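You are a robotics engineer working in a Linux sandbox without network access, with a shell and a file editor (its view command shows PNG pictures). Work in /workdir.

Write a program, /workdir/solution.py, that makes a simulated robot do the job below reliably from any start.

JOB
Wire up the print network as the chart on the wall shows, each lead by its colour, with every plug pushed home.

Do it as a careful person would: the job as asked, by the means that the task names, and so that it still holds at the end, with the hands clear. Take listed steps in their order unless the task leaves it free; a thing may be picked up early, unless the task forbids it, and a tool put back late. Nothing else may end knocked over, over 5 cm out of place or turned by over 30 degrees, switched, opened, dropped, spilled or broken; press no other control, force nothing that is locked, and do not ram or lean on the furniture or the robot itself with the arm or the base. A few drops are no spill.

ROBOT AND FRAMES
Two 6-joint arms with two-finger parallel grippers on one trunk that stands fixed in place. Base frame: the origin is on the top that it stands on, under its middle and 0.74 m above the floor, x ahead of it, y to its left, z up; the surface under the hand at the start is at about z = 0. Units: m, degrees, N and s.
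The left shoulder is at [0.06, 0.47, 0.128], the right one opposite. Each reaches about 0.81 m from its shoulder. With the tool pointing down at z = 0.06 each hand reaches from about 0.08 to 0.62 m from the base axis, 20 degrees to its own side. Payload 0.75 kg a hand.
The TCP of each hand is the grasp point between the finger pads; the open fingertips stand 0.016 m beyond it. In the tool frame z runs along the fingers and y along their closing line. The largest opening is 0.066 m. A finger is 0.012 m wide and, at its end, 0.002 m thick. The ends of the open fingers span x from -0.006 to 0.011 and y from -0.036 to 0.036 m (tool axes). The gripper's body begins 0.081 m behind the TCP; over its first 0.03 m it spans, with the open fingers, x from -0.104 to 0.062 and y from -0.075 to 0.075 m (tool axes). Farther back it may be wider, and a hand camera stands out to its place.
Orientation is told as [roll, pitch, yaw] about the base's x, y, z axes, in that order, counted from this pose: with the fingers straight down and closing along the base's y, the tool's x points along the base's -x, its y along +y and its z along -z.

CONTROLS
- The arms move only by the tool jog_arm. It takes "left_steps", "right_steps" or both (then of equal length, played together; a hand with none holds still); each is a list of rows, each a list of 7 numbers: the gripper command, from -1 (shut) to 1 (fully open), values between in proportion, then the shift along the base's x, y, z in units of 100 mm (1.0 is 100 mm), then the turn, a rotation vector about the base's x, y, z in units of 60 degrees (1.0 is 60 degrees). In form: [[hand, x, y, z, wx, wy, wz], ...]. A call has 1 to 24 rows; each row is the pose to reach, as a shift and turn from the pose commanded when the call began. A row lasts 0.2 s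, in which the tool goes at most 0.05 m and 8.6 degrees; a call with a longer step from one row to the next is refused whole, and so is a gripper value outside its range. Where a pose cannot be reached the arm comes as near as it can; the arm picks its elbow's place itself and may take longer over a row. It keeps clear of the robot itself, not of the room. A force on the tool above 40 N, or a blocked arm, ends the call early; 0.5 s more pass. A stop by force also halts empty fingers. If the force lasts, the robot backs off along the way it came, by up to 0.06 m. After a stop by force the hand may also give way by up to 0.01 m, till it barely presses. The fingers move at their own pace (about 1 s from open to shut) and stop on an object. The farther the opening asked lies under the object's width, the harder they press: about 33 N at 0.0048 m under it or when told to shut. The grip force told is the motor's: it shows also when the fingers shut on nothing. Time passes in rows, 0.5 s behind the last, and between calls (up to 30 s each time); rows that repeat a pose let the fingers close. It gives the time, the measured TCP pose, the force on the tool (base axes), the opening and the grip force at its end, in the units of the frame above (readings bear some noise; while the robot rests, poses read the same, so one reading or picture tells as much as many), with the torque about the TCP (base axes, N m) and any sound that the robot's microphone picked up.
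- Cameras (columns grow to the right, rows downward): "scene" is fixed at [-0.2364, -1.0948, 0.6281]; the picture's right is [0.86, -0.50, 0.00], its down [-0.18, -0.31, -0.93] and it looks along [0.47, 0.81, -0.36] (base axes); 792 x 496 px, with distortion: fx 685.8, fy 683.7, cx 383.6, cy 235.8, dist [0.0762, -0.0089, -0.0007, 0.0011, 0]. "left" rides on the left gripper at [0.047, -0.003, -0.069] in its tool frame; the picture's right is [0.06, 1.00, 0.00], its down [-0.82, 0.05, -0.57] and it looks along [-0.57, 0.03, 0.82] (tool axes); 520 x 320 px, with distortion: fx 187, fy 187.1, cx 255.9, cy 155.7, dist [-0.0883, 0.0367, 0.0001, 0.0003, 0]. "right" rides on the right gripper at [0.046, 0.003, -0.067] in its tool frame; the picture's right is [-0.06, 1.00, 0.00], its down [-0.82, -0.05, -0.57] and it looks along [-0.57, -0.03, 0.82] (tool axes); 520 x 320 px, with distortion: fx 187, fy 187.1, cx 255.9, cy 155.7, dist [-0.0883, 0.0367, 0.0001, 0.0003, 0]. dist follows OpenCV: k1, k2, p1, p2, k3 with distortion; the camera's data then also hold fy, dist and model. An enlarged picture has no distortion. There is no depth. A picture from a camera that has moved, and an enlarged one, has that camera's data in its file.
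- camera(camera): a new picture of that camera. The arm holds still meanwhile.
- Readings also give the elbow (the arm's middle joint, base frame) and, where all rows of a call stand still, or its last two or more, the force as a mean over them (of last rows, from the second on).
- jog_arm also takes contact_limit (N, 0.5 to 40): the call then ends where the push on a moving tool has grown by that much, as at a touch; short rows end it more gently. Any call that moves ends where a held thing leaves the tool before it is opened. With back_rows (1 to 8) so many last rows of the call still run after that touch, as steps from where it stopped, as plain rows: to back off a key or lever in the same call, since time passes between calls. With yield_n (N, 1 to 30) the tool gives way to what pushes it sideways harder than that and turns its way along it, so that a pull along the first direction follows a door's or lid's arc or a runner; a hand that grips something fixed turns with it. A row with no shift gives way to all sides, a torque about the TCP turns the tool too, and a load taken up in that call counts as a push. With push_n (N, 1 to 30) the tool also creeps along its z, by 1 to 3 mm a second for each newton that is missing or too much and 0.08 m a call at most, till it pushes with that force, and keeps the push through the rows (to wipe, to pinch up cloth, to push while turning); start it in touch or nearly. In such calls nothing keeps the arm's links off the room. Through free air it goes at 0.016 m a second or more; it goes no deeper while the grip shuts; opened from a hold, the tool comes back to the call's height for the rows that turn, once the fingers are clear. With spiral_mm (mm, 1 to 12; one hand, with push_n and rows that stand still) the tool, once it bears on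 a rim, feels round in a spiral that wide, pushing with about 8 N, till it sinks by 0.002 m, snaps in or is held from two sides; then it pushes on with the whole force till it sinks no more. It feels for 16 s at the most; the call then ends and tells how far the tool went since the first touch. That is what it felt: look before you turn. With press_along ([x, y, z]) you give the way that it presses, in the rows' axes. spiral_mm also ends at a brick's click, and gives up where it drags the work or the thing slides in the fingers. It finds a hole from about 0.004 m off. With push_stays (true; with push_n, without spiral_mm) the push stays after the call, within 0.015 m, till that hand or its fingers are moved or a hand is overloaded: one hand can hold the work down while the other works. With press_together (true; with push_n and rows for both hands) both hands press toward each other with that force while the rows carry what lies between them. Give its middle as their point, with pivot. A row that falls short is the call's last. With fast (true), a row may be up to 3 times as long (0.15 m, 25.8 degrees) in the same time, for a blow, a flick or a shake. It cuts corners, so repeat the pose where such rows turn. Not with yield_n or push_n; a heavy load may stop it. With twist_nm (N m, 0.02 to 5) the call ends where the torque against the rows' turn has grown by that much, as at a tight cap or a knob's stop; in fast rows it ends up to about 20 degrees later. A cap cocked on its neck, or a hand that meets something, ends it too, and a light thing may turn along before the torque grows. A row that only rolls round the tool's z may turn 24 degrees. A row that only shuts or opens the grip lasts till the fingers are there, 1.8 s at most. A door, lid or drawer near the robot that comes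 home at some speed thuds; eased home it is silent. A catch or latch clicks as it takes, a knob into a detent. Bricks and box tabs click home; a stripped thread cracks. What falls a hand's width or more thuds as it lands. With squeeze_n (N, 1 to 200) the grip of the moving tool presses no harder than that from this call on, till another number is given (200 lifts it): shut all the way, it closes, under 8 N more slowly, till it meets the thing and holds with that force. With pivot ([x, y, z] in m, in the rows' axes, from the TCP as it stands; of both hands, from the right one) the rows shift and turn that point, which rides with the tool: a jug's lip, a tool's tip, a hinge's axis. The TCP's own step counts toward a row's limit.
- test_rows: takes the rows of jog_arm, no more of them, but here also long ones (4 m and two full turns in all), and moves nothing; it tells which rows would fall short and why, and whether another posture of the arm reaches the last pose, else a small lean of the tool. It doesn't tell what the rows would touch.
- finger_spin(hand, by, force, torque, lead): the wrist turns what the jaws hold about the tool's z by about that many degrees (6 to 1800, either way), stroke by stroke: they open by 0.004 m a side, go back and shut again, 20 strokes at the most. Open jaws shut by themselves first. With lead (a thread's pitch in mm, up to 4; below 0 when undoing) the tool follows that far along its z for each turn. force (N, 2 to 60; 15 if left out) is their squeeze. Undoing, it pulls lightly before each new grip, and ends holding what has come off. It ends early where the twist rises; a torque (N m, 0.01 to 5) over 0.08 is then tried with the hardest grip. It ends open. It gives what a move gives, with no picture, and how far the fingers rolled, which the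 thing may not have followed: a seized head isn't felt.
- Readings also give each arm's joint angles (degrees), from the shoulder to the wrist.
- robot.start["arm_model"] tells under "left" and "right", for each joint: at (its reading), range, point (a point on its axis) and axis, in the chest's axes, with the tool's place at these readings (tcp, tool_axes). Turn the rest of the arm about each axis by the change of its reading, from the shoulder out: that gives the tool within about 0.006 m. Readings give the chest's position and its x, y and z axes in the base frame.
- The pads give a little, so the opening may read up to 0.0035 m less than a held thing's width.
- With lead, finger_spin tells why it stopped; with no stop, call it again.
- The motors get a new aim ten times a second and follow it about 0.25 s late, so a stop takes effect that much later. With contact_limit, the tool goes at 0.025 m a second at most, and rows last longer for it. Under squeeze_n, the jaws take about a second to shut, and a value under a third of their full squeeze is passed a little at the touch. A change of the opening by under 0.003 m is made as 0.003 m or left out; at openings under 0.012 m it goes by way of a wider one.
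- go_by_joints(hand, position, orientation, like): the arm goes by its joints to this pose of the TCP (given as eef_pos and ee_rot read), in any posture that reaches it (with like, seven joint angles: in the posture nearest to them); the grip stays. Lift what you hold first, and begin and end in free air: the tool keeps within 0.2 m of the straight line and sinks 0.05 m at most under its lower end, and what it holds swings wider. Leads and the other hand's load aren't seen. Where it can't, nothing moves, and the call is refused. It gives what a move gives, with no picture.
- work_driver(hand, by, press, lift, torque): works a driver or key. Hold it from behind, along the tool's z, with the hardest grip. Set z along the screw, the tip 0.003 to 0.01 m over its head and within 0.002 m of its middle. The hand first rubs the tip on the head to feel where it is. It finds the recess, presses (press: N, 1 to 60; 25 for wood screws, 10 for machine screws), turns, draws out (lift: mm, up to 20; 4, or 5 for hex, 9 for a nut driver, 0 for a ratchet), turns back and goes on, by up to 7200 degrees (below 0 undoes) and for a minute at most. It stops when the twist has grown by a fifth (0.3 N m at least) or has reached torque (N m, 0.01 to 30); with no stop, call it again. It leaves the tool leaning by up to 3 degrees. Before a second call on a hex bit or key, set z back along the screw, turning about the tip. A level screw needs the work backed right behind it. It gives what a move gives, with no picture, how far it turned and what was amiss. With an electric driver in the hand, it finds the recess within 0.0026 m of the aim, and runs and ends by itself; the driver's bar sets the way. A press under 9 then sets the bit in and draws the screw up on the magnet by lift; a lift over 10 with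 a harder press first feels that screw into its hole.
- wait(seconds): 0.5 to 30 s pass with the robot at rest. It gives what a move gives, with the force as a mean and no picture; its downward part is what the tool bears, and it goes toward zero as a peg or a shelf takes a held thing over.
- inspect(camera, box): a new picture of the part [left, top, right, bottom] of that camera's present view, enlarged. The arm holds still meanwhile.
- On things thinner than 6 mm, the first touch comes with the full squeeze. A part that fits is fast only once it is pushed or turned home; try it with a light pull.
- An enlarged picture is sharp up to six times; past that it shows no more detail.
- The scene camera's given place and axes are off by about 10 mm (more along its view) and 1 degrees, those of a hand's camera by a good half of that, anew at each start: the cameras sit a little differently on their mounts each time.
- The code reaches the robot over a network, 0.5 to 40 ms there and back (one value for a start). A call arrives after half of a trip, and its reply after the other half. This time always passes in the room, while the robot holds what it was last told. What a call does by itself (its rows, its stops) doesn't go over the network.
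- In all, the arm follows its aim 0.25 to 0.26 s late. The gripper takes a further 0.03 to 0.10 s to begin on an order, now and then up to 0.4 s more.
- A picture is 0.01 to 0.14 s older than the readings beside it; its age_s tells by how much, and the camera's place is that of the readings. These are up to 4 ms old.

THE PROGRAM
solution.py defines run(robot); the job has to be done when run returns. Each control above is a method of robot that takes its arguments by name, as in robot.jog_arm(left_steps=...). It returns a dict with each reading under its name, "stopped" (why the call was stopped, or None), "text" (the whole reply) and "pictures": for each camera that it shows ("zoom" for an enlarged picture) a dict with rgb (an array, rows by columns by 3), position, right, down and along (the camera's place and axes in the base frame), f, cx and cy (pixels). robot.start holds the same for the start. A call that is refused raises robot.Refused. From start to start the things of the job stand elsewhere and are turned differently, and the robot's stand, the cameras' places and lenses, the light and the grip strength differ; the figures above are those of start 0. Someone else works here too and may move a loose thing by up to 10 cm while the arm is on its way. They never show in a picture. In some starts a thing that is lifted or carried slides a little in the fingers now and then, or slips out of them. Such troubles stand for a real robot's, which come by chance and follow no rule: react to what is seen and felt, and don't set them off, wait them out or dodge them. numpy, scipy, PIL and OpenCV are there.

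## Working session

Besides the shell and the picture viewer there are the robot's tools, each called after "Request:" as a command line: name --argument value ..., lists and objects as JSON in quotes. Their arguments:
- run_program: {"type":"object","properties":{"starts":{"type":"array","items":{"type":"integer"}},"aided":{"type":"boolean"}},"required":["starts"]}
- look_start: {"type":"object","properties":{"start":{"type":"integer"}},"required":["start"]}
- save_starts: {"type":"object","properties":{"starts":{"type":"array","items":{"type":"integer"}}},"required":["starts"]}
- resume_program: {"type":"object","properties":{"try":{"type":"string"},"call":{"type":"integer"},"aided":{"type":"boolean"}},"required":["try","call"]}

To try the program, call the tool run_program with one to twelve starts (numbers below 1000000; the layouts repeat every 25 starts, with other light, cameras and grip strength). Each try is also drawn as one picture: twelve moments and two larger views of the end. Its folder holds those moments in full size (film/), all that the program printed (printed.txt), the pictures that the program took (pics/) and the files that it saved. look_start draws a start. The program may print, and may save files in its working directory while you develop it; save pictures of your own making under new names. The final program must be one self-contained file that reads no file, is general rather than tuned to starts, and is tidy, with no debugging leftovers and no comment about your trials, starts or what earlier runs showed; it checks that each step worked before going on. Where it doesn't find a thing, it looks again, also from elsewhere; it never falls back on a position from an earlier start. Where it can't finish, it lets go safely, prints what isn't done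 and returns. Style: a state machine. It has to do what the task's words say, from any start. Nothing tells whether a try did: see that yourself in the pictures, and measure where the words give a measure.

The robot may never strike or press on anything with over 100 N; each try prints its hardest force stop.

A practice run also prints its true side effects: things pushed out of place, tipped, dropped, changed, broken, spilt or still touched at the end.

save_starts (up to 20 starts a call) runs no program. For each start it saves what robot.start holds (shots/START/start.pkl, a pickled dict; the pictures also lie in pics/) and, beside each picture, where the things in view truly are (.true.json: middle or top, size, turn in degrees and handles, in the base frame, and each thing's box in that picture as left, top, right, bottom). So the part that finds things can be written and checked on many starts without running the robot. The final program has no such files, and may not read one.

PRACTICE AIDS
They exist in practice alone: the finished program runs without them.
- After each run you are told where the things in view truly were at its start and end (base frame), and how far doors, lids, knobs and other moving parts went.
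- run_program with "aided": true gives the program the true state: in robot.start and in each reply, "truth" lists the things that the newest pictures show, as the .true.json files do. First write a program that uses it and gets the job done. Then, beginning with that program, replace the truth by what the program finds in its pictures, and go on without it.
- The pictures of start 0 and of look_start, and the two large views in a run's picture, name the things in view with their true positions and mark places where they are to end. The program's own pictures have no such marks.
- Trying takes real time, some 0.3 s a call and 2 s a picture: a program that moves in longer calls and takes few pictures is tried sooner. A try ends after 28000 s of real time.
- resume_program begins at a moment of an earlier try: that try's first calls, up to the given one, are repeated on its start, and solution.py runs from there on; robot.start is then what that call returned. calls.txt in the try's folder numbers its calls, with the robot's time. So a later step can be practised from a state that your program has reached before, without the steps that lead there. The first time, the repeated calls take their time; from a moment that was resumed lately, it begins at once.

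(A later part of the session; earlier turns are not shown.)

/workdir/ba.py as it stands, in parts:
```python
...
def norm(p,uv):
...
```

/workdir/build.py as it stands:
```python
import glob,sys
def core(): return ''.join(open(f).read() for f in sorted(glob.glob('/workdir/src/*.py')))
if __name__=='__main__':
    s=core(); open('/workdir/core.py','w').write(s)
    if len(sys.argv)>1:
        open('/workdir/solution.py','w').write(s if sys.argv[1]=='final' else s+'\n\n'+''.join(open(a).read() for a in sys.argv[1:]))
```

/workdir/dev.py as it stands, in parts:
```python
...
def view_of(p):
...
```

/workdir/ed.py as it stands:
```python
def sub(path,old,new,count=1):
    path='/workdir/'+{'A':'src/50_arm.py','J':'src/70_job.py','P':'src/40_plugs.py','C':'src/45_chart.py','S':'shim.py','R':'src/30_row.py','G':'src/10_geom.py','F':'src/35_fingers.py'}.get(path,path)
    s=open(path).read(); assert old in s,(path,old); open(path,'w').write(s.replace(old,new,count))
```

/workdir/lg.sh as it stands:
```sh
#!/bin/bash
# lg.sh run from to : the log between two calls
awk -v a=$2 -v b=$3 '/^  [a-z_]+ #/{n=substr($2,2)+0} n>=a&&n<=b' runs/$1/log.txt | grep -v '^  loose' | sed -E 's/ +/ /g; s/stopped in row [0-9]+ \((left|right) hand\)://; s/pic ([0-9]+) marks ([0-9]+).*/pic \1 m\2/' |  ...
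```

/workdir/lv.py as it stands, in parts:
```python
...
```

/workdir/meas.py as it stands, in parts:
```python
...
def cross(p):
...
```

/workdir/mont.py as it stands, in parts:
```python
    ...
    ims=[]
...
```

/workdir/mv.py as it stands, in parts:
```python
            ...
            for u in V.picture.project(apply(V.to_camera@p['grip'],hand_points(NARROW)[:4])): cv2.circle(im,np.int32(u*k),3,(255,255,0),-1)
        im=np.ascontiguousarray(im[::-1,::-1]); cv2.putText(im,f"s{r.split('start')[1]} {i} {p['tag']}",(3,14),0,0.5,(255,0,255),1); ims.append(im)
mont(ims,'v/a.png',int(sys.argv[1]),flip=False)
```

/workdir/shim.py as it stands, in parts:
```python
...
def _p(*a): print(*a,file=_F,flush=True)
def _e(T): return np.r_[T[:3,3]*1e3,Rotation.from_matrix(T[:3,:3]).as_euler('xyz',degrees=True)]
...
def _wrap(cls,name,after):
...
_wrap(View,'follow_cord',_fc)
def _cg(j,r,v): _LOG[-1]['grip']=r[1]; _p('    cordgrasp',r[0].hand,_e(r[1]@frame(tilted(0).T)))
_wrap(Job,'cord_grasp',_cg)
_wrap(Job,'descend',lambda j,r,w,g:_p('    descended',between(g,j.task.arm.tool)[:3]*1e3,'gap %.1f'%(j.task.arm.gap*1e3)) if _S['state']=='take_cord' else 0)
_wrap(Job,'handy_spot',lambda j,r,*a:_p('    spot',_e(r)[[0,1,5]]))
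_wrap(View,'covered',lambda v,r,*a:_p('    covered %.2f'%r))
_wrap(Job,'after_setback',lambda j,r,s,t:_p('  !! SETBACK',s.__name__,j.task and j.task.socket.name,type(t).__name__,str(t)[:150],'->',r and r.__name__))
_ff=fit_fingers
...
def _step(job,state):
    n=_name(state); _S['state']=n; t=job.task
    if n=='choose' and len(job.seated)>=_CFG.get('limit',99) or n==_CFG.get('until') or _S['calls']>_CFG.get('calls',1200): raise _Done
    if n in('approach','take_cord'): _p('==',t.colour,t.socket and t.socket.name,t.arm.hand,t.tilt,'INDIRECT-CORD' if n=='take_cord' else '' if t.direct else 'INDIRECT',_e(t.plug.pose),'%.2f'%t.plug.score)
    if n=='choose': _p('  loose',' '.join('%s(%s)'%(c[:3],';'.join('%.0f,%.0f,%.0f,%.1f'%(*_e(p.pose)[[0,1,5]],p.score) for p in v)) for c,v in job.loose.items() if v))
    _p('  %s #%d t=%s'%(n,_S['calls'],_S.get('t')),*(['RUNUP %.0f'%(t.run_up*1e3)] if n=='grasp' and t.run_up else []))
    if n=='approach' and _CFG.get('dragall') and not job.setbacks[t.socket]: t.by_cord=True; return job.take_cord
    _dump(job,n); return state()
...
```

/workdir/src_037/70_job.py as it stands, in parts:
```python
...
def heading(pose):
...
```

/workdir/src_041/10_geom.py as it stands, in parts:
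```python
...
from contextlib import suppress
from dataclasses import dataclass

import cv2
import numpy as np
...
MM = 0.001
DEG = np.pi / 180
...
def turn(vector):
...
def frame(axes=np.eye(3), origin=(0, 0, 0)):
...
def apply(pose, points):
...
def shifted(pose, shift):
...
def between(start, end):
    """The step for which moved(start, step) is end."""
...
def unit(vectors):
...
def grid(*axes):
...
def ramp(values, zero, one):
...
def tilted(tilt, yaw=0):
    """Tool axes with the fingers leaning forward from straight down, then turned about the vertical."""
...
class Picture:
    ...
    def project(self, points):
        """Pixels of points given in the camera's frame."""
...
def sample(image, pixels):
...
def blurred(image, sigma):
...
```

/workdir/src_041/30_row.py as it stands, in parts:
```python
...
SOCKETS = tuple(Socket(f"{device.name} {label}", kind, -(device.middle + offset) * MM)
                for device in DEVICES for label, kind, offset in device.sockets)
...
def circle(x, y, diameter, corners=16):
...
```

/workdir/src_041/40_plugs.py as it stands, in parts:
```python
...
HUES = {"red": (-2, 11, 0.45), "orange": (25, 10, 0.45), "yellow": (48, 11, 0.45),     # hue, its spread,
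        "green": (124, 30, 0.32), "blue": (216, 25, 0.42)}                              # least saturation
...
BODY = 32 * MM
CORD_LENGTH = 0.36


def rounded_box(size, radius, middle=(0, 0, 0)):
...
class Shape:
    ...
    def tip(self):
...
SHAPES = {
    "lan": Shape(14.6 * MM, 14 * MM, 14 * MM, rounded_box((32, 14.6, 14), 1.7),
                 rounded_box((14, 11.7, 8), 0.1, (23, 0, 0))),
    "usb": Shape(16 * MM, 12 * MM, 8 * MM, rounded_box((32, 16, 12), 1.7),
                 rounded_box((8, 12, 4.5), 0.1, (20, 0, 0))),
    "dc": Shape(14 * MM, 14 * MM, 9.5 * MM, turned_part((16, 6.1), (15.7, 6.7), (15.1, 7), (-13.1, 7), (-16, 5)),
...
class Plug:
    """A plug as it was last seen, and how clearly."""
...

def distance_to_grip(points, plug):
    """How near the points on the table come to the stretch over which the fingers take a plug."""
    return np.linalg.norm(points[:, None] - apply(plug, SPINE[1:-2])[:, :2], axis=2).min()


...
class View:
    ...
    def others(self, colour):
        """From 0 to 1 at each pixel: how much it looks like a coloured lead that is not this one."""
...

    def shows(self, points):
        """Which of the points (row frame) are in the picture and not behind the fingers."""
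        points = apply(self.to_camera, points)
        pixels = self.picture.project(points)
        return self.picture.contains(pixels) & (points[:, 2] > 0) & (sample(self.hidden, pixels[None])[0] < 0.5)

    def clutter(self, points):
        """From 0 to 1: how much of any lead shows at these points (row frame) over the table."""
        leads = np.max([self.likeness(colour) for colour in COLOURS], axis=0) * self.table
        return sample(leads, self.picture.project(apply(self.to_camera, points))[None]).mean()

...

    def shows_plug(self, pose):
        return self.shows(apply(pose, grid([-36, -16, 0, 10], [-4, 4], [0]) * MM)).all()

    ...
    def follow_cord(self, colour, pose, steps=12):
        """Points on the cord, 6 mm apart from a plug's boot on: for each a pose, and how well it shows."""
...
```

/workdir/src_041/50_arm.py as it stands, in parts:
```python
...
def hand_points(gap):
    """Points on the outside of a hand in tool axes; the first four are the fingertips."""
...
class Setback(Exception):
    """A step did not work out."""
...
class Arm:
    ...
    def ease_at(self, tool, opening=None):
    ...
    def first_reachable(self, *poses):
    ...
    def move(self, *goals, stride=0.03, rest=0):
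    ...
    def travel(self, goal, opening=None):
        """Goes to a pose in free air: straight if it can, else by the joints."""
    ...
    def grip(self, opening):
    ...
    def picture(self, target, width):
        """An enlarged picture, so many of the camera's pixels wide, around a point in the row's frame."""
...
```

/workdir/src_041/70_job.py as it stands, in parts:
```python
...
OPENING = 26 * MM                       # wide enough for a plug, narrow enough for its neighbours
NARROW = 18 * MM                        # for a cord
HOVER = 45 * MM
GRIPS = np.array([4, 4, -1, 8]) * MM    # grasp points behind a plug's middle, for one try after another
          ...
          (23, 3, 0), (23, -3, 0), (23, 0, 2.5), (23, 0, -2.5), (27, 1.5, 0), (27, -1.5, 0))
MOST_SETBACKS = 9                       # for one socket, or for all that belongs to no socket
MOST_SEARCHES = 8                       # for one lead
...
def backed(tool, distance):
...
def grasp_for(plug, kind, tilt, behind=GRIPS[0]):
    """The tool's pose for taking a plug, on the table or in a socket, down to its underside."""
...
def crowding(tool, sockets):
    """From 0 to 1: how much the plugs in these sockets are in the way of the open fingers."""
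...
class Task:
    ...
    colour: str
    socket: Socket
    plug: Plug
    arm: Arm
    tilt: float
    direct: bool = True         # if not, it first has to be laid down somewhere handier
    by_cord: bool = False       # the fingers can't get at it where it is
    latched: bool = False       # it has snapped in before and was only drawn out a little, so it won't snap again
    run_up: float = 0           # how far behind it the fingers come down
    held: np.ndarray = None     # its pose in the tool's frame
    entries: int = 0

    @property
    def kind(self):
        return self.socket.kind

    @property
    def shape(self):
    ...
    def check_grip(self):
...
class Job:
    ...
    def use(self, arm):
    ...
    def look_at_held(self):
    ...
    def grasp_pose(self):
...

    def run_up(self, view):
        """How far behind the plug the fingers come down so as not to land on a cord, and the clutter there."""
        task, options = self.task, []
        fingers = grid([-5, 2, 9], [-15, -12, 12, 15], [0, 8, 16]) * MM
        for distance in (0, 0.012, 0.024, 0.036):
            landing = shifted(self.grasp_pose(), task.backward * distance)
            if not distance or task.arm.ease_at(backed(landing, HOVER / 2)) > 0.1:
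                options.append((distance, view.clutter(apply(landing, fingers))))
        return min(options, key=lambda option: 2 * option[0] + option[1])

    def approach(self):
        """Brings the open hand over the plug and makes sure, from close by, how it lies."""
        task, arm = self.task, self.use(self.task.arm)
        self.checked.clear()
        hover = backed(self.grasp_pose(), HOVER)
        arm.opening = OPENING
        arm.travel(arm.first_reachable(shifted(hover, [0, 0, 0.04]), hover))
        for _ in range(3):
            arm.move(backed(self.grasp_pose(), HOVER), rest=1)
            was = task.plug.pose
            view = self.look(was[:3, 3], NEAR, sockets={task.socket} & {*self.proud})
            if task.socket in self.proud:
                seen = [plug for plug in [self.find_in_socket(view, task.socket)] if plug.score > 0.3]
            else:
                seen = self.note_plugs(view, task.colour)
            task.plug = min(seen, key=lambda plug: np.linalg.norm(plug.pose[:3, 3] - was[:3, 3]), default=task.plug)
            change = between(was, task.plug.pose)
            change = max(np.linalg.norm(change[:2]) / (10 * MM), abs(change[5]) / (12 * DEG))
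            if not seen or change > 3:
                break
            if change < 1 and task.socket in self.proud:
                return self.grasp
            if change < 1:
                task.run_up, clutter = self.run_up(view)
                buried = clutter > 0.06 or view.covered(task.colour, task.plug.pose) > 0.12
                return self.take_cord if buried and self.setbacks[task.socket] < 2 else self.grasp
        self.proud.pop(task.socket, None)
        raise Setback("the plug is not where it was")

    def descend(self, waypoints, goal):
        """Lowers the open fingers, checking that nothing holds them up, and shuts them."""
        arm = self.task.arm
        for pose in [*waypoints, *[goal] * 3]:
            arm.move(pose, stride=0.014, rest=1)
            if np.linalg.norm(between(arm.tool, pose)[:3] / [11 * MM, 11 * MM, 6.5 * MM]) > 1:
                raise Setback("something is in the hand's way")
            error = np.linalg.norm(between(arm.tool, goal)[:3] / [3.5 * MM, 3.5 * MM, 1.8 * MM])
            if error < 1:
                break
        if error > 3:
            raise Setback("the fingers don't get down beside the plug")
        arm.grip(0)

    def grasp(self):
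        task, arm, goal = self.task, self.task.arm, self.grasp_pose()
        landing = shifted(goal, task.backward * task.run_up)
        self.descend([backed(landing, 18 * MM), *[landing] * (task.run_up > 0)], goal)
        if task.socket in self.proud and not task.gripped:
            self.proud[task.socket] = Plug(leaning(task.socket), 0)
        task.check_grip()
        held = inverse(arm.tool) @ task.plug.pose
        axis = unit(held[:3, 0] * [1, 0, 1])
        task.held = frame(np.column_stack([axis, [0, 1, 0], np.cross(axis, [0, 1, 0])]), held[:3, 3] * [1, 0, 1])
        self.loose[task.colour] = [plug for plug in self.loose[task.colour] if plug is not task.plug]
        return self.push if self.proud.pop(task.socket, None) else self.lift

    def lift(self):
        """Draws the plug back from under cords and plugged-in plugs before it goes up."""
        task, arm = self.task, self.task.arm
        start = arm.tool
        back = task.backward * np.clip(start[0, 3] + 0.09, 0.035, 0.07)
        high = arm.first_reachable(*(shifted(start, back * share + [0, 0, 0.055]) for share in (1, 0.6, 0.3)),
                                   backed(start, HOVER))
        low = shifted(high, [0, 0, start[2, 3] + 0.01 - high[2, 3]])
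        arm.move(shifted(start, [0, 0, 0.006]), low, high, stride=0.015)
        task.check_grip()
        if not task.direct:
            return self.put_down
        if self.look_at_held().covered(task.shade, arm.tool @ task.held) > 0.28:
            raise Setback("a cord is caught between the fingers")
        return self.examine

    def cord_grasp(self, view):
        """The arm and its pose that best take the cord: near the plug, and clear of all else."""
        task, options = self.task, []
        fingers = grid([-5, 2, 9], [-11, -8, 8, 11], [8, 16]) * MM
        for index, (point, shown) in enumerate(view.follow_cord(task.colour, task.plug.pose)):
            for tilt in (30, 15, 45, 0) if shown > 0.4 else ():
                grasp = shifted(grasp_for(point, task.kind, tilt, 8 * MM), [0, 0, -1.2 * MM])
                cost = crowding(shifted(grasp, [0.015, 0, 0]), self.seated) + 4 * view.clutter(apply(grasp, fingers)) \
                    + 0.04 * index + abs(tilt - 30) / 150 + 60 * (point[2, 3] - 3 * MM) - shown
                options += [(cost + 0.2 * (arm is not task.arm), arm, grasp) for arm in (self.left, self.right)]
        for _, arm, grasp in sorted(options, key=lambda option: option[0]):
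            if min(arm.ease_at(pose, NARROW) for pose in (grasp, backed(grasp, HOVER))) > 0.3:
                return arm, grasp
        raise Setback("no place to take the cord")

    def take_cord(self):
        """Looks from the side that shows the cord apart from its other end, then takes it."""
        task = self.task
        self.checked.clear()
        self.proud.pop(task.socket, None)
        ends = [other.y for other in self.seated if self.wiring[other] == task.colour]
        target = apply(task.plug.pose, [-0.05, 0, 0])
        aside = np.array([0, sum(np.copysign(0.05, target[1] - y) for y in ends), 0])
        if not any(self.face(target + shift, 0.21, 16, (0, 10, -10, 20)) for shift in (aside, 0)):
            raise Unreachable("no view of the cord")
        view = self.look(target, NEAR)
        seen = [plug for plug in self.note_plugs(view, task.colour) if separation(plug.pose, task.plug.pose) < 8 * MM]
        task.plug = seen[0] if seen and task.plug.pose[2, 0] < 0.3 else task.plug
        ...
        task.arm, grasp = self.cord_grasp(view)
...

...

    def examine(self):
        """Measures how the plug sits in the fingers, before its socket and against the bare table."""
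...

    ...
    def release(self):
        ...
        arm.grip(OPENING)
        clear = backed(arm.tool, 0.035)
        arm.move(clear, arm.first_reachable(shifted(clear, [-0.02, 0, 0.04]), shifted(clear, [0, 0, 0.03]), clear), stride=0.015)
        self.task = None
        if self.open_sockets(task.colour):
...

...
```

```bash
cd /workdir && python3 - <<'E'
from ed import sub
import re
P=open('src/40_plugs.py').read()
a=P.index('    def clutter(self, points):'); b=P.index('    def shows_plug(self, pose):')
P=P[:a]+'''    def value(self, image, points):
        """The mean of an image over points in the row's frame."""
        return sample(image, self.picture.project(apply(self.to_camera, points))[None]).mean()

    def intrusion(self, colour, tool, opening, height):
        """About how many other leads pass between or under the fingers, up to this height on them."""
        across = np.arange(-opening / 2 - 4 * MM, opening / 2 + 4.1 * MM, 2 * MM)
        points = grid(np.array([-5, 2, 9]) * MM, across, 16 * MM - np.linspace(0, height, 4))
        return self.value(self.foreign(colour), apply(tool, points)) * len(across) * 2 * MM / CORD_WIDTH

    def clutter(self, colour, tool, opening, height):
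        """As intrusion, but it also counts the lead itself where a finger would land on it."""
        across = np.outer([-1, 1], [opening / 2 / MM, opening / 2 / MM + 3]).ravel()
        own = self.value(self.surely(colour), apply(tool, grid([-5, 2, 9], across, [10, 16]) * MM))
        return self.intrusion(colour, tool, opening, height) + 3 * own

    def caught_side(self, colour, kind, pose):
        """1 or -1 if a cord lies along the left or the right of a held plug's top, else 0."""
        alien = self.others(colour) if colour == "grey" else 1 - self.likeness(colour)
        places = np.array([5, 2.5, 0, -2.5, -5])
        heights = np.sqrt(36 - places ** 2) if kind == "dc" else np.full(5, SHAPES[kind].height / 2 / MM - 1)
        covered = np.array([self.value(alien, apply(pose, grid(np.arange(-13, 9), [y], [z]) * MM))
                            for y, z in zip(places, heights)])
        return np.sign(covered @ places) if covered.max() > 0.5 else 0

'''+P[b:]
P=P.replace('''    def shows(self, points):''','''    def surely(self, colour):
        """As likeness, but only over the table, and without a lead's shadow or the glow of a blue one."""
        if ("surely", colour) not in self.maps:
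            likeness = self.likeness(colour) * self.table
            if colour == "black":
                likeness *= ramp(self.relative.mean(axis=2), 0.4, 0.3)
            elif colour == "grey":
                likeness = ramp(likeness, 0.45, 0.8) * ramp(blurred(self.likeness("blue"), 5), 0.05, 0.01)
            self.maps["surely", colour] = likeness
        return self.maps["surely", colour]

    def foreign(self, colour):
        """From 0 to 1 at each pixel over the table: how surely it shows another lead."""
        if ("foreign", colour) not in self.maps:
            dull = [self.surely(other) for other in ("black", "grey") if colour in HUES]
            self.maps["foreign", colour] = np.max([self.others(colour) * self.table, *dull], axis=0)
        return self.maps["foreign", colour]

    def shows(self, points):''')
P=P.replace('''CORD_LENGTH = 0.36
''','''CORD_LENGTH = 0.36
CORD_WIDTH = 4.5 * MM
''')
P=P.replace('''def distance_to_grip(''','''def trailed(plug, grip, pull):
    """About where a plug comes to lie when its cord is taken at a point and pulled along the table."""
    place, length = plug[:2, 3], np.linalg.norm(plug[:2, 3] - grip[:2])
    for hand in np.linspace(grip, grip + pull, 6)[:, :2]:
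        way = unit(place - hand)
        place = hand + way * length
    return frame(turn([0, 0, np.arctan2(way[1], way[0])]), [*place, 0])


def distance_to_grip(''')
open('src/40_plugs.py','w').write(P)

J=open('src/70_job.py').read()
a=J.index('    def run_up(self, view):'); b=J.index('    def approach(self):')
J=J[:a]+'''    def landing(self, view):
        """Where and how wide open the fingers come down so as to keep cords out, and the clutter there."""
        task, goal = self.task, self.grasp_pose()
        options = [(shifted(goal, task.backward * distance), OPENING) for distance in (0, 0.012, 0.024)]
        options += [(grasp_for(point, task.kind, task.tilt, 8 * MM), NARROW)
                    for point, shown in view.follow_cord(task.colour, task.plug.pose, 4) if shown > 0.4]
        ahead = shifted(goal, -task.backward * (task.shape.tip[0] + 0.012))
        tips = apply(ahead, hand_points(0)[:4])
        if view.shows(tips).all() and tips[:, 0].max() < -0.012 and crowding(ahead, self.seated) < 0.5:
            options.append((ahead, SHUT))
        options = [(pose, opening, view.clutter(task.colour, pose, opening, 16 * MM))
                   for pose, opening in options
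                   if pose is options[0][0] or task.arm.ease_at(backed(pose, HOVER / 2), opening) > 0.1]
        return min(options, key=lambda option: option[2] + 6 * np.linalg.norm(between(goal, option[0])[:3]))

'''+J[b:]
J=J.replace('''            if change < 1 and task.socket in self.proud:
                return self.grasp
            if change < 1:
                task.run_up, clutter = self.run_up(view)
                buried = clutter > 0.06 or view.covered(task.colour, task.plug.pose) > 0.12
                return self.take_cord if buried and self.setbacks[task.socket] < 2 else self.grasp
''','''            if change < 1 and task.socket in self.proud:
                task.landing = self.grasp_pose(), OPENING
                return self.grasp
            if change < 1:
                *task.landing, clutter = self.landing(view)
                return self.take_cord if clutter > 0.4 and self.setbacks[task.socket] < 2 else self.grasp
''')
a=J.index('    def descend(self, waypoints, goal):'); b=J.index('        if task.socket in self.proud and not task.gripped:')
J=J[:a]+'''    def descend(self, pose):
        """Moves the open fingers to a pose by the table. Returns how near they are: below 1 is well."""
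        arm = self.task.arm
        arm.move(pose, stride=0.014, rest=1)
        error = between(arm.tool, pose)[:3]
        if np.linalg.norm(error / [11 * MM, 11 * MM, 6.5 * MM]) > 1:
            raise Setback("something is in the hand's way")
        return np.linalg.norm(error / [3.5 * MM, 3.5 * MM, 1.8 * MM])

    def shut_at(self, pose):
        for _ in range(3):
            error = self.descend(pose)
            if error < 1:
                break
        if error > 3:
            raise Setback("the fingers don't get down to the table")
        self.task.arm.grip(0)

    def grasp(self):
        """Comes down where no cord is, and slides to the plug, so that other cords stay outside."""
        task, arm, goal = self.task, self.task.arm, self.grasp_pose()
        landing, arm.opening = task.landing
        if arm.opening < OPENING:
            arm.move(backed(landing, HOVER), rest=2)
        self.descend(backed(landing, 18 * MM))
        if not np.allclose(landing, goal):
            self.descend(landing)
        if arm.opening < OPENING:
            arm.grip(OPENING)
        self.shut_at(goal)
'''+J[b:]
a=J.index('    def lift(self):'); b=J.index('    def take_cord(self):')
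J=J[:a]+'''    def lift(self):
        """Draws the plug back from under cords and plugged-in plugs before it goes up."""
        task, arm = self.task, self.task.arm
        start = arm.tool
        side = self.look_at_held().caught_side(task.colour, task.kind, start @ task.held)
        if side and self.setbacks[task.socket] < 5:
            away = np.cross([0, 0, side], task.backward) * 0.022
            arm.move(shifted(start, [0, 0, 2 * MM]), shifted(start, away + [0, 0, MM]), stride=0.012)
            task.plug, task.held = Plug(shifted(task.plug.pose, away), 0), None
            raise Setback("a cord is caught between the fingers")
        back = task.backward * np.clip(start[0, 3] + 0.09, 0.035, 0.07)
        high = arm.first_reachable(*(shifted(start, back * share + [0, 0, 0.055]) for share in (1, 0.6, 0.3)),
                                   backed(start, HOVER))
        low = shifted(high, [0, 0, start[2, 3] + 0.01 - high[2, 3]])
        arm.move(shifted(start, [0, 0, 0.006]), low, high, stride=0.015)
        task.check_grip()
        return self.examine if task.direct else self.put_down

    def pulls(self, view, point):
        """Short pulls on the cord at a point, each with a cost for what it sweeps and where it ends."""
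        task = self.task
        for bend, length in grid([0, 30, -30, 60, -60], [0.03, 0.045, 0.06]):
            pull = turn([0, 0, heading(point) + bend * DEG]) @ [-length, 0, 0]
            hand = grasp_for(point, task.kind, 20, 8 * MM)
            swept = max(view.intrusion(task.colour, shifted(hand, pull * share), SHUT, 45 * MM)
                        for share in np.linspace(0, 1, 6)[1:])
            end = trailed(task.plug.pose, point[:3, 3], pull)
            pick = grasp_for(end, task.kind, 30)
            hindered = min(1, view.intrusion(task.colour, pick, OPENING + 8 * MM, 30 * MM)) \\
                + crowding(pick, self.seated) + ramp(abs(heading(end)), 40 * DEG, 100 * DEG) \\
                + ramp(end[0, 3], -0.18, -0.24)
            yield 2 * min(1, swept) + 0.6 * hindered + abs(bend) / 400 + 2 * abs(length - 0.045), pull

    def plan_drag(self, view):
        """The arm, its hold on the cord and the pull that best draw the plug into the open."""
        task, options = self.task, []
        for index, (point, shown) in enumerate(view.follow_cord(task.colour, task.plug.pose)):
            pulls = sorted(self.pulls(view, point), key=lambda pull: pull[0])[:3] if shown > 0.4 else ()
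            for (cost, pull), tilt, arm in product(pulls, (30, 15, 45, 0), (self.left, self.right)):
                hold = shifted(grasp_for(point, task.kind, tilt, 8 * MM), [0, 0, -1.2 * MM])
                cost += crowding(shifted(hold, [0.015, 0, 0]), self.seated) + 60 * (point[2, 3] - 3 * MM) \\
                    + 2 * view.clutter(task.colour, hold, NARROW, 40 * MM) + 1 - shown
                if cost < 2:
                    liking = 0.04 * index + abs(tilt - 25) / 150 + 0.2 * (arm is not task.arm)
                    options.append((cost + liking, arm, hold, pull))
        for _, arm, hold, pull in sorted(options, key=lambda option: option[0]):
            if all(arm.ease_at(pose, NARROW) > 0.3 for pose in (hold, backed(hold, HOVER), shifted(hold, pull))):
                return arm, hold, pull
        raise Setback("no place to take the cord")

'''+J[b:]
a=J.index('        self.loose[task.colour] = [plug for plug in self.loose[task.colour] if plug is not task.plug]\n        task.arm, grasp'); b=J.index('    def examine(self):')
J=J[:a]+'''        task.arm, hold, task.pull = self.plan_drag(view)
        arm = self.use(task.arm)
        arm.travel(arm.first_reachable(backed(hold, 2 * HOVER), backed(hold, HOVER)), NARROW)
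        self.descend(backed(hold, 18 * MM))
        self.shut_at(hold)
        if not 1.2 * MM < arm.gap < 4 * MM:
            raise Setback("the fingers don't hold the cord alone")
        return self.drag

    def drag(self):
        """Draws the plug along the table to where it can be taken."""
        task, arm = self.task, self.task.arm
        self.loose[task.colour] = [plug for plug in self.loose[task.colour] if plug is not task.plug]
        start = shifted(arm.tool, [0, 0, 3 * MM])
        arm.move(start, shifted(start, task.pull), stride=0.012, rest=1)
        task.plug = Plug(shifted(task.plug.pose, task.pull), 0)
        self.setbacks[task.socket] += 1
        return self.release

'''+J[b:]
J=J.replace('''    run_up: float = 0           # how far behind it the fingers come down
''','''    landing: tuple = None       # the pose and the opening at which the fingers come down
    pull: np.ndarray = None     # on its cord
''')
J=J.replace('''NARROW = 18 * MM                        # for a cord
''','''NARROW = 15 * MM                        # for a cord
SHUT = 3 * MM
''')
J=J.replace("MOST_SETBACKS = 9 ","MOST_SETBACKS = 14")
open('src/70_job.py','w').write(J)
sub('G','from dataclasses import dataclass\n','from dataclasses import dataclass\nfrom itertools import product\n')
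sub('S',"""def _cg(j,r,v): _LOG[-1]['grip']=r[1]; _p('    cordgrasp',r[0].hand,_e(r[1]@frame(tilted(0).T)))
_wrap(Job,'cord_grasp',_cg)
_wrap(Job,'descend',lambda j,r,w,g:_p('    descended',between(g,j.task.arm.tool)[:3]*1e3,'gap %.1f'%(j.task.arm.gap*1e3)) if _S['state']=='take_cord' else 0)""",
"""def _cg(j,r,v): _LOG[-1]['grip']=r[1]; _LOG[-1]['pull']=r[2]; _p('    cordgrasp',r[0].hand,_e(r[1]@frame(tilted(0).T)),'pull',r[2]*1e3)
_wrap(Job,'plan_drag',_cg)
def _ld(j,r,v): _LOG[-1]['land']=r[:2]; _S['land']=' RUNUP %.0f/%.0f/%.2f'%(between(j.grasp_pose(),r[0])[:3]@j.task.backward*1e3,r[1]*1e3,r[2]); _S['land']='' if _S['land'].startswith(' RUNUP 0/26/0.0') else _S['land']
_wrap(Job,'landing',_ld)
_wrap(Job,'shut_at',lambda j,r,g:_p('    descended',between(g,j.task.arm.tool)[:3]*1e3,'gap %.1f'%(j.task.arm.gap*1e3)) if _S['state']=='take_cord' else 0)""")
sub('S',"""_wrap(View,'covered',lambda v,r,*a:_p('    covered %.2f'%r))\n""","")
sub('S',"""*(['RUNUP %.0f'%(t.run_up*1e3)] if n=='grasp' and t.run_up else []))""","""_S.pop('land',''))""")
sub('mv.py',"        im=np.asc","""        if 'pull' in p: cv2.arrowedLine(im,*(np.int32(k*V.picture.project(apply(V.to_camera,apply(p['grip'],[0.002,0,0.016])+d*p['pull']))) for d in (0,1)),(255,0,255),1)
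        if 'land' in p:
            for u in V.picture.project(apply(V.to_camera@p['land'][0],hand_points(p['land'][1])[:4])): cv2.circle(im,np.int32(u*k),3,(255,255,0),-1)
        im=np.asc""")
E
grep -n "task.shade" src/70_job.py; python3 build.py shim.py; echo '{"resume":["041_start29",155],"calls":240}' > cfg.json
```

```text
235:        lead = task.shade, task.kind
```

Request:
resume_program --try "041_start29" --call 155

```text
start 29: the program ran to its end; ended at 379 s after 86 calls; force stops 0; side effects: net orange lead a is still touched; picture: runs/042_start29/film.png
truly, at the start (base frame, m): black usb lead middle [0.318, 0.29, 0.004]; black usb plug middle [0.435, 0.317, 0.006], turned -91.0 degrees; black usb plug middle [0.43, 0.263, 0.006], turned -90.0 degrees; blue network lead middle [0.21, 0.258, 0.003]; blue network plug middle [0.321, 0.224, 0.008], turned -126.0 degrees; blue network plug middle [0.305, 0.182, 0.007], turned -115.0 degrees; yellow network lead middle [0.31, 0.083, 0.003]; yellow network plug middle [0.423, 0.125, 0.007], turned -83.0 degrees; yellow network plug middle [0.429, 0.071, 0.007], turned -83.0 degrees; green network lead middle [0.304, -0.042, 0.003]; green network plug middle [0.415, 0.004, 0.007], turned -81.0 degrees; green network plug middle [0.424, -0.049, 0.007], turned -81.0 degrees; grey usb lead middle [0.212, -0.111, 0.003]; grey usb plug middle [0.326, -0.081, 0.006], turned -89.0 degrees; grey usb plug middle [0.327, -0.135, 0.006], turned -89.0 degrees; red power lead middle [0.27, -0.277, 0.003]
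truly, at the end (base frame, m): black usb lead middle [0.34, 0.344, 0.022]; black usb plug middle [0.449, 0.384, 0.046], turned -90.0 degrees; black usb plug middle [0.449, 0.311, 0.046], turned -90.0 degrees; blue network lead middle [0.231, 0.288, 0.003]; blue network plug middle [0.367, 0.3, 0.008], turned -103.0 degrees; blue network plug middle [0.304, 0.183, 0.007], turned -121.0 degrees; yellow network lead middle [0.31, 0.083, 0.003]; yellow network plug middle [0.423, 0.125, 0.007], turned -83.0 degrees; yellow network plug middle [0.429, 0.071, 0.007], turned -83.0 degrees; green network lead middle [0.324, -0.019, 0.013]; green network plug middle [0.451, -0.007, 0.045], turned -90.0 degrees; green network plug middle [0.423, -0.049, 0.007], turned -83.0 degrees; grey usb lead middle [0.212, -0.111, 0.003]; grey usb plug middle [0.326, -0.082, 0.006], turned -88.0 degrees; grey usb plug middle [0.327, -0.135, 0.006], turned -89.0 degrees; red power lead middle [0.317, -0.178, 0.015]
grasp (COMPUTER LAN): no straight way
grasp (COMPUTER LAN): no straight way
release (COMPUTER LAN): no straight way
```

```bash
cd /workdir && ./lg.sh 042_start29 155 185 150 | head -40; python3 lv.py 042_start29 3 0.75 'i<3' x
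```

```text
 approach #155 t=None 
 pic 0 m0
 cord 8 9 7 7
 grasp #158 t=246.6 RUNUP 41/15/0.29
 !! SETBACK grasp COMPUTER LAN Unreachable no straight way -> release
 release #158 t=246.6 
 pic 1 m795
 choose #162 t=251.0 
== blue COMPUTER LAN left 45 [-100.2 252.9 7.2 -1. 0.4 -14.2] 0.94
 approach #162 t=251.0 
 pic 2 m429
 cord 9 8 8 9
 grasp #166 t=261.4 RUNUP 58/15/0.30
 !! SETBACK grasp COMPUTER LAN Unreachable no straight way -> release
 release #166 t=261.4 
 !! SETBACK release None Unreachable no straight way -> choose
 choose #167 t=262.5 
== orange POWER DC B right 25 [ -97.4 -467.9 7.4 0.8 1.2 27.5] 0.96
 approach #167 t=262.5 
 pic 3 m0
 cord 7 7 9 6
 grasp #172 t=273.4 
 #173 err [-7.5 -4. 17.1] F [-5.6 -0.1 1.8] gap 25.7 
 #174 err [-0.1 -0.6 0.4] F [-5. -0.9 2.7] gap 25.7 
 #175 err [ 0.6 -0.1 0.4] F [-3.5 -1.6 2.1] gap 12.9 
 lift #175 t=277.1 
 pic 4 m0
 examine #177 t=279.5 
 pic 5 m0
 held [ 3.6 0.1 -10.9 -0. -0.3 -0.5] 0.93 was 0.99 [ 3.5 -11.6 -1.3] gap 12.9 33.1
 align #179 t=281.9 
 #180 tip [-39.6 2.5 22. 0.4 0.4 0.1] F [ 7.7 1.2 -0.7] gap 12.9 
 #181 tip [-15.6 0. 7.5 -0. 0.1 -0. ] F [-6.5 -0.5 0.7] gap 12.9 
 pic 6 m309
 held [ 3.7 0.2 -10.7 -0. 0.6 -0.5] 0.86 was 0.90 [ 3.6 -10.9 -0.3] gap 12.9 33.0
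 #183 tip [-8.8 1.2 5.5 -0. -0.1 0.2] F [-6.7 -2. 1.4] gap 12.9 
 #184 tip [-4.6 -0.3 3.9 0.1 -0.2 -0.2] F [-7. -0.7 0.9] gap 12.9 
 #185 tip [-2.3 0.4 2.1 0.1 -0. -0.1] F [-6.5 -1.2 -0.7] gap 12.9 
 #186 tip [-1.9 -0.8 2.4 0.1 -0. -0.1] F [-7.6 -1.4 -0.5] gap 12.9 
 #187 tip [-1.5 -0.1 2.1 -0. -0. -0.1] F [-5.3 -1.6 0. ] gap 12.9 
```

```bash
cd /workdir && python3 - <<'E'
from ed import sub
sub('J','''        landing, arm.opening = task.landing
        if arm.opening < OPENING:
            arm.move(backed(landing, HOVER), rest=2)
        self.descend(backed(landing, 18 * MM))
        if not np.allclose(landing, goal):
            self.descend(landing)
        if arm.opening < OPENING:
            arm.grip(OPENING)
        self.shut_at(goal)
''','''        landing, arm.opening = task.landing
        sliding = not np.allclose(landing, goal)
        if sliding:
            arm.move(arm.first_reachable(*(backed(landing, HOVER * share) for share in (1, 0.75, 0.5))), rest=2)
        self.descend(backed(landing, 18 * MM))
        if sliding:
            self.descend(landing)
            arm.grip(OPENING)
        self.shut_at(goal)
''')
sub('J','''        clear = backed(arm.tool, 0.035)
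        arm.move(clear, arm.first_reachable(shifted(clear, [-0.02, 0, 0.04]), shifted(clear, [0, 0, 0.03]), clear), stride=0.015)
''','''        clear = arm.first_reachable(backed(arm.tool, 0.035), shifted(arm.tool, [0, 0, 0.03]), arm.tool)
        high = arm.first_reachable(shifted(clear, [-0.02, 0, 0.04]), shifted(clear, [0, 0, 0.03]), clear)
        arm.move(clear, high, stride=0.015)
''')
E
python3 build.py shim.py; echo '{"resume":["041_start29",155],"calls":215}' > cfg.json
```

```text
(no output)
```

Request:
resume_program --try "041_start29" --call 155

```text
start 29: the program ran to its end; ended at 340 s after 62 calls; force stops 0; side effects: net green lead a is still touched; picture: runs/043_start29/film.png
truly, at the start (base frame, m): black usb lead middle [0.318, 0.29, 0.004]; black usb plug middle [0.435, 0.317, 0.006], turned -91.0 degrees; black usb plug middle [0.43, 0.263, 0.006], turned -90.0 degrees; blue network lead middle [0.21, 0.258, 0.003]; blue network plug middle [0.321, 0.224, 0.008], turned -126.0 degrees; blue network plug middle [0.305, 0.182, 0.007], turned -115.0 degrees; yellow network lead middle [0.31, 0.083, 0.003]; yellow network plug middle [0.423, 0.125, 0.007], turned -83.0 degrees; yellow network plug middle [0.429, 0.071, 0.007], turned -83.0 degrees; green network lead middle [0.304, -0.042, 0.003]; green network plug middle [0.415, 0.004, 0.007], turned -81.0 degrees; green network plug middle [0.424, -0.049, 0.007], turned -81.0 degrees; grey usb lead middle [0.212, -0.111, 0.003]; grey usb plug middle [0.326, -0.081, 0.006], turned -89.0 degrees; grey usb plug middle [0.327, -0.135, 0.006], turned -89.0 degrees; red power lead middle [0.27, -0.277, 0.003]
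truly, at the end (base frame, m): black usb lead middle [0.394, 0.302, 0.041]; black usb plug middle [0.449, 0.384, 0.046], turned -90.0 degrees; black usb plug middle [0.449, 0.311, 0.047], turned -90.0 degrees; blue network lead middle [0.323, 0.288, 0.011]; blue network plug middle [0.451, 0.251, 0.046], turned -90.0 degrees; blue network plug middle [0.311, 0.163, 0.007], turned -164.0 degrees; yellow network lead middle [0.31, 0.083, 0.003]; yellow network plug middle [0.423, 0.125, 0.007], turned -83.0 degrees; yellow network plug middle [0.429, 0.071, 0.007], turned -83.0 degrees; green network lead middle [0.281, -0.045, 0.026]; green network plug middle [0.356, -0.008, 0.064], turned -91.0 degrees; green network plug middle [0.423, -0.049, 0.007], turned -83.0 degrees; grey usb lead middle [0.212, -0.112, 0.003]; grey usb plug middle [0.326, -0.082, 0.006], turned -87.0 degrees; grey usb plug middle [0.327, -0.135, 0.006], turned -89.0 degrees; red power lead middle [0.317, -0.178, 0.015]
```

```bash
cd /workdir && python3 sm.py 043 v | cut -c1-220; python3 mv.py 3 0.75 043_start29:0,1,2,3,4,5
```

```text
### 043_start29 ['END 340.1 217 seated 5 checked 0']
#155 blue COMPUTER LAN left 25 (-101,253,7;-14) 0.93 RU41/15/0.29 h(4.8,-8.3,3.7|0.59) at(-0.7,-0.,1.7) E:snap(11.1,-0.3,1.7) push0->(11.,-0.2,1.7)
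#181 orange POWER DC B right 25 (-97,-468,7;28) 0.96 h(4.8,-10.2,-0.9|0.92) at(-2.2,-0.,1.8) E:snap(7.4,0.4,0.5) push0->(7.4,0.4,0.4)
#207 green GATEWAY LAN 2 right 30 (-53,-43,7;9) 0.99 h(3.1,-12.3,-0.4|0.93)
  check 0 
```

View /workdir/v/a.png

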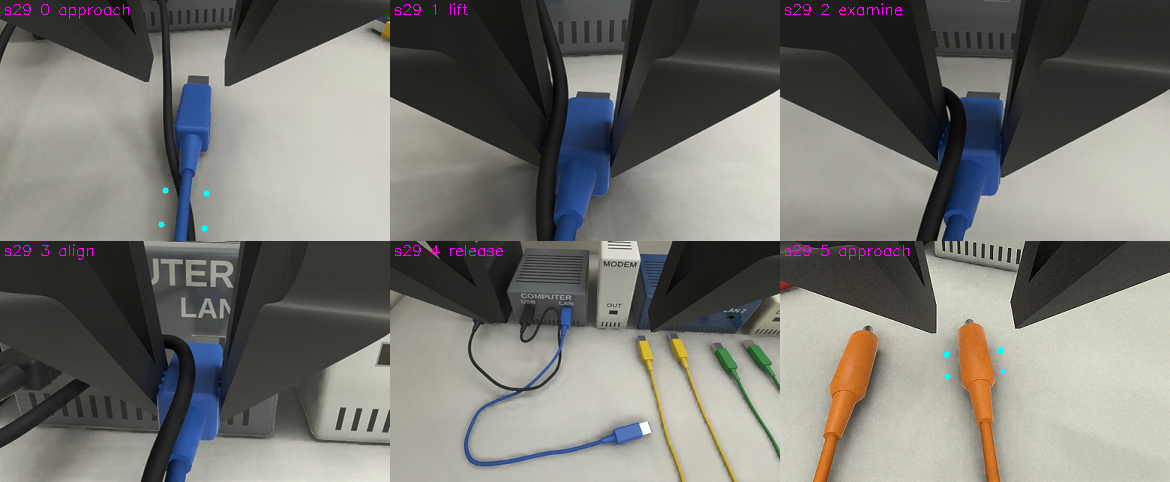

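```bash
cd /workdir && cat > t11.py <<'E'
from dev import *
import glob
L,_=pickle.load(open('runs/043_start29/pics.pkl','rb')); p=L[0]; V=view_of(p); T=p['fits'][0][2]
G=grasp_for(T,'lan',25); A=shifted(G,unit(T[:3,0]*[1,1,0])*0.042); tips=apply(A,hand_points(0)[:4]); print(tips*1e3,V.shows(tips),crowding(A,[SOCKETS[i] for i in p['seated']]),V.clutter('blue',A,SHUT,0.016))
rows=[]
for d in sorted(sum((glob.glob(f"runs/{r}_*") for r in sys.argv[1:]),[])):
    L,_=pickle.load(open(d+'/pics.pkl','rb'))
    for i,p in enumerate(L):
        if p['tag']!='lift': continue
        k=p['task']; V=view_of(p); T=p['tool']@k['held']; sh=SHAPES[k['kind']]; c=k['colour']
        alien=V.others(c) if c=='grey' else 1-V.likeness(c); s=[]; w=sh.width/2/MM
        for y in np.array([w-1,w-2,w-3,0,3-w,2-w,1-w]):
            z=sh.height/2/MM-.5 if k['kind']!='dc' else np.sqrt(6.5**2-y*y)
            s.append(V.value(alien,apply(T,grid(np.arange(-13,9),[y],[z])*MM)))
        rows.append((max(s),d[5:],i,k['colour'],np.round(s,2)))
rows.sort(key=lambda r:-r[0]); print(len(rows))
for r in rows[:30]: print(*r[1:5])
E
python3 t11.py 043 042 041
```

```text
[[-64.04 244.06   1.2 ]
 [-64.04 244.06   1.2 ]
 [-54.98 241.78   5.55]
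 [-54.98 241.78   5.55]] [ True  True  True  True] 1.0 0.0
195
041_start29 37 blue [1.   0.91 0.53 0.   0.   0.03 0.01]
041_start29 63 black [0.   0.   0.   0.   0.74 1.   1.  ]
043_start29 1 blue [0.99 0.57 0.01 0.   0.   0.   0.  ]
041_start34 95 yellow [0.62 0.79 0.89 0.09 0.   0.   0.  ]
041_start34 32 black [0.   0.05 0.17 0.53 0.47 0.44 0.41]
041_start27 64 yellow [0.45 0.37 0.3  0.02 0.   0.   0.  ]
041_start36 15 blue [0.25 0.   0.   0.   0.01 0.03 0.05]
041_start35 71 green [0.01 0.04 0.04 0.12 0.15 0.15 0.15]
041_start36 75 blue [0.15 0.   0.   0.   0.   0.   0.  ]
041_start35 85 yellow [0.12 0.   0.   0.   0.   0.   0.  ]
041_start30 29 green [0.12 0.03 0.05 0.04 0.1  0.11 0.02]
041_start29 181 blue [0.   0.   0.   0.02 0.11 0.   0.  ]
041_start29 155 blue [0.   0.   0.   0.   0.01 0.02 0.1 ]
041_start37 70 yellow [0.02 0.   0.   0.   0.   0.03 0.08]
041_start33 83 blue [0.   0.   0.   0.03 0.07 0.08 0.  ]
041_start29 123 yellow [0.07 0.   0.   0.   0.   0.   0.  ]
041_start37 43 green [0.01 0.   0.   0.02 0.07 0.07 0.  ]
041_start36 50 red [0.   0.   0.   0.   0.   0.03 0.06]
041_start31 73 blue [0.   0.   0.   0.   0.   0.01 0.06]
041_start25 15 orange [0.06 0.   0.   0.   0.   0.   0.  ]
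041_start34 82 red [0.05 0.02 0.   0.03 0.   0.   0.01]
041_start37 15 orange [0.04 0.   0.   0.   0.   0.   0.02]
041_start29 15 red [0.04 0.   0.   0.   0.   0.   0.  ]
041_start35 34 blue [0.04 0.   0.   0.   0.   0.   0.  ]
041_start36 45 red [0.04 0.   0.   0.   0.   0.   0.  ]
041_start37 24 red [0.   0.   0.   0.   0.   0.03 0.04]
041_start29 170 blue [0.   0.   0.   0.   0.02 0.   0.03]
041_start36 40 yellow [0.03 0.   0.   0.   0.   0.   0.  ]
041_start35 45 red [0.   0.   0.   0.03 0.   0.   0.01]
041_start27 104 red [0.01 0.   0.   0.   0.   0.   0.03]
```

```bash
cd /workdir && python3 - <<'E'
from ed import sub
sub('P','''        places = np.array([5, 2.5, 0, -2.5, -5])
        heights = np.sqrt(36 - places ** 2) if kind == "dc" else np.full(5, SHAPES[kind].height / 2 / MM - 1)
        covered = np.array([self.value(alien, apply(pose, grid(np.arange(-13, 9), [y], [z]) * MM))
                            for y, z in zip(places, heights)])
        return np.sign(covered @ places) if covered.max() > 0.5 else 0
''','''        places = np.linspace(-1, 1, 7) * (SHAPES[kind].width / 2 / MM - 1)
        top = SHAPES[kind].height / 2 / MM - 0.5
        heights = np.sqrt(top ** 2 - places ** 2) if kind == "dc" else np.full(len(places), top)
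        covered = np.array([self.value(alien, apply(pose, grid(np.arange(-13, 9), [y], [z]) * MM))
                            for y, z in zip(places, heights)])
        return np.sign(covered @ places) if covered.max() > 0.4 else 0
''')
sub('J','clutter > 0.4 and','clutter > 0.2 and')
sub('P','CORD_WIDTH = 4.5','CORD_WIDTH = 5')
E
python3 build.py shim.py; echo '{"resume":["041_start29",155],"calls":215}' > cfg.json
```

```text
(no output)
```

Request:
resume_program --try "041_start29" --call 155

```text
start 29: the program ran to its end; ended at 329 s after 63 calls; force stops 0; side effects: none; picture: runs/044_start29/film.png
truly, at the start (base frame, m): black usb lead middle [0.318, 0.29, 0.004]; black usb plug middle [0.435, 0.317, 0.006], turned -91.0 degrees; black usb plug middle [0.43, 0.263, 0.006], turned -90.0 degrees; blue network lead middle [0.21, 0.258, 0.003]; blue network plug middle [0.321, 0.224, 0.008], turned -126.0 degrees; blue network plug middle [0.305, 0.182, 0.007], turned -115.0 degrees; yellow network lead middle [0.31, 0.083, 0.003]; yellow network plug middle [0.423, 0.125, 0.007], turned -83.0 degrees; yellow network plug middle [0.429, 0.071, 0.007], turned -83.0 degrees; green network lead middle [0.304, -0.042, 0.003]; green network plug middle [0.415, 0.004, 0.007], turned -81.0 degrees; green network plug middle [0.424, -0.049, 0.007], turned -81.0 degrees; grey usb lead middle [0.212, -0.111, 0.003]; grey usb plug middle [0.326, -0.081, 0.006], turned -89.0 degrees; grey usb plug middle [0.327, -0.135, 0.006], turned -89.0 degrees; red power lead middle [0.27, -0.277, 0.003]
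truly, at the end (base frame, m): black usb lead middle [0.333, 0.344, 0.016]; black usb plug middle [0.449, 0.384, 0.046], turned -90.0 degrees; black usb plug middle [0.44, 0.329, 0.007], turned -69.0 degrees; blue network lead middle [0.313, 0.28, 0.012]; blue network plug middle [0.451, 0.251, 0.045], turned -90.0 degrees; blue network plug middle [0.313, 0.159, 0.007], turned -155.0 degrees; yellow network lead middle [0.31, 0.083, 0.003]; yellow network plug middle [0.423, 0.125, 0.007], turned -83.0 degrees; yellow network plug middle [0.429, 0.071, 0.007], turned -83.0 degrees; green network lead middle [0.304, -0.042, 0.003]; green network plug middle [0.415, 0.004, 0.007], turned -81.0 degrees; green network plug middle [0.424, -0.049, 0.007], turned -81.0 degrees; grey usb lead middle [0.212, -0.111, 0.003]; grey usb plug middle [0.326, -0.081, 0.006], turned -89.0 degrees; grey usb plug middle [0.327, -0.135, 0.006], turned -89.0 degrees; red power lead middle [0.317, -0.178, 0.015]
take_cord (COMPUTER USB): no place to take the cord
```

```bash
cd /workdir && python3 sm.py 044 v | cut -c1-220; python3 mv.py 3 0.75 044_start29:0,1,2,3,4,5
```

```text
### 044_start29 ['END 329.1 218 seated 3 checked 0']
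#155 blue COMPUTER LAN left 25 (-101,253,7;-14) 0.93
#158 blue COMPUTER LAN left 25 INDIRECT-CORD (-101,253,8;-14) 1.00 RU41/15/0.26 << heard: pop>>
  SEARCH #176
#179 blue COMPUTER LAN left 15 (-135,278,7;-24) 0.92 RU-42/3/0.00 h(-1.5,-11.4,2.9|1.00) at(-1.8,0.8,1.) E:sank(6.5,-0.2,0.3) push4->(11.6,0.,0.4)
#209 black COMPUTER USB left -20 INDIRECT-CORD (-25,284,6;-160) 0.80 !!take_cord: no place to take the cord
#215 black COMPUTER USB left 35 (-25,283,6;21) 0.78
  check 5 COMPUTER USB:-0°/8.3/0.03 DISK USB:-0°/0.3/0.47 COMPUTER USB:6°/8.1/0.07
```

View /workdir/v/a.png

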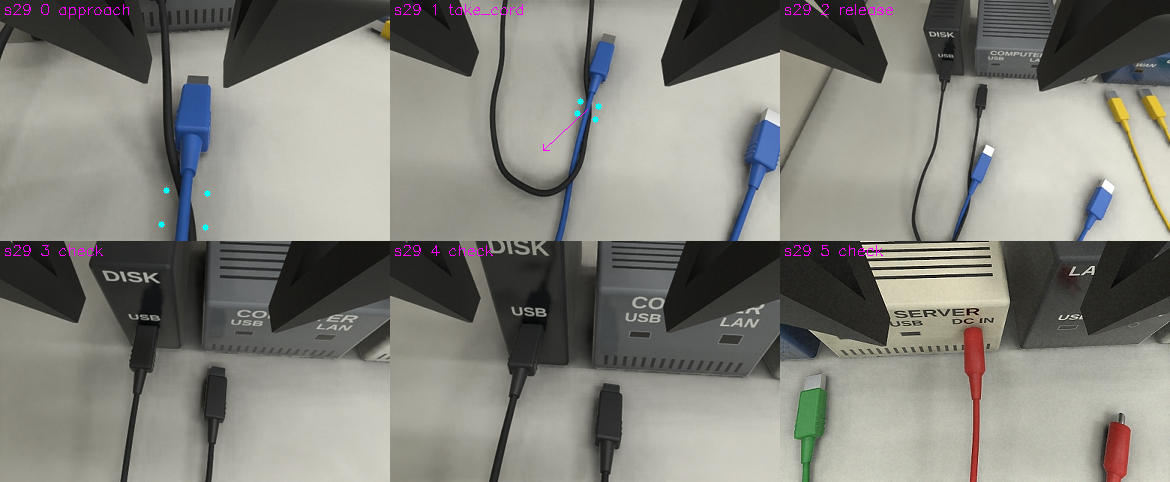

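```bash
cd /workdir && python3 - <<'E'
from ed import sub
sub('P','''        """About how many other leads pass between or under the fingers, up to this height on them."""
        across = np.arange(-opening / 2 - 4 * MM, opening / 2 + 4.1 * MM, 2 * MM)
        points = grid(np.array([-5, 2, 9]) * MM, across, 16 * MM - np.linspace(0, height, 4))
        return self.value(self.foreign(colour), apply(tool, points)) * len(across) * 2 * MM / CORD_WIDTH
''','''        """Near 1 if another lead passes between or under the fingers, up to this height on them."""
        across = np.arange(-opening / 2 - 4 * MM, opening / 2 + 4.1 * MM, MM)
        points = grid(np.arange(-7, 12, 3) * MM, across, 16 * MM - np.linspace(0, height, 4))
        width = self.value(self.foreign(colour), apply(tool, points)) * len(across) * MM
        return width / (width + MM)
''')
sub('P','CORD_WIDTH = 5 * MM\n','')
sub('J','clutter > 0.2 and','clutter > 0.45 and')
sub('J','yield 2 * min(1, swept) + 0.6','yield 2 * swept + 0.6')
sub('J','hindered = min(1, view.intrusion(task.colour, pick, OPENING + 8 * MM, 30 * MM)) \\','hindered = view.intrusion(task.colour, pick, OPENING + 8 * MM, 30 * MM) \\')
sub('J','''                    + 2 * view.clutter(task.colour, hold, NARROW, 40 * MM) + 1 - shown
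''','''                    + 3 * view.clutter(task.colour, hold, NARROW, 40 * MM) + 1 - shown
''')
sub('J','''        ahead = shifted(goal, -task.backward * (task.shape.tip[0] + 0.012))
''','''        ahead = grasp_for(task.plug.pose, task.kind, 42, -task.shape.tip[0] - 0.01)
''')
sub('J','''        back = task.backward * np.clip(start[0, 3] + 0.09, 0.035, 0.07)
''','''        back = task.backward * np.clip(start[0, 3] + 0.09, 0 if side else 0.035, 0.07)
''')
E
python3 build.py shim.py; echo '{"resume":["041_start29",155],"calls":215}' > cfg.json
```

```text
(no output)
```

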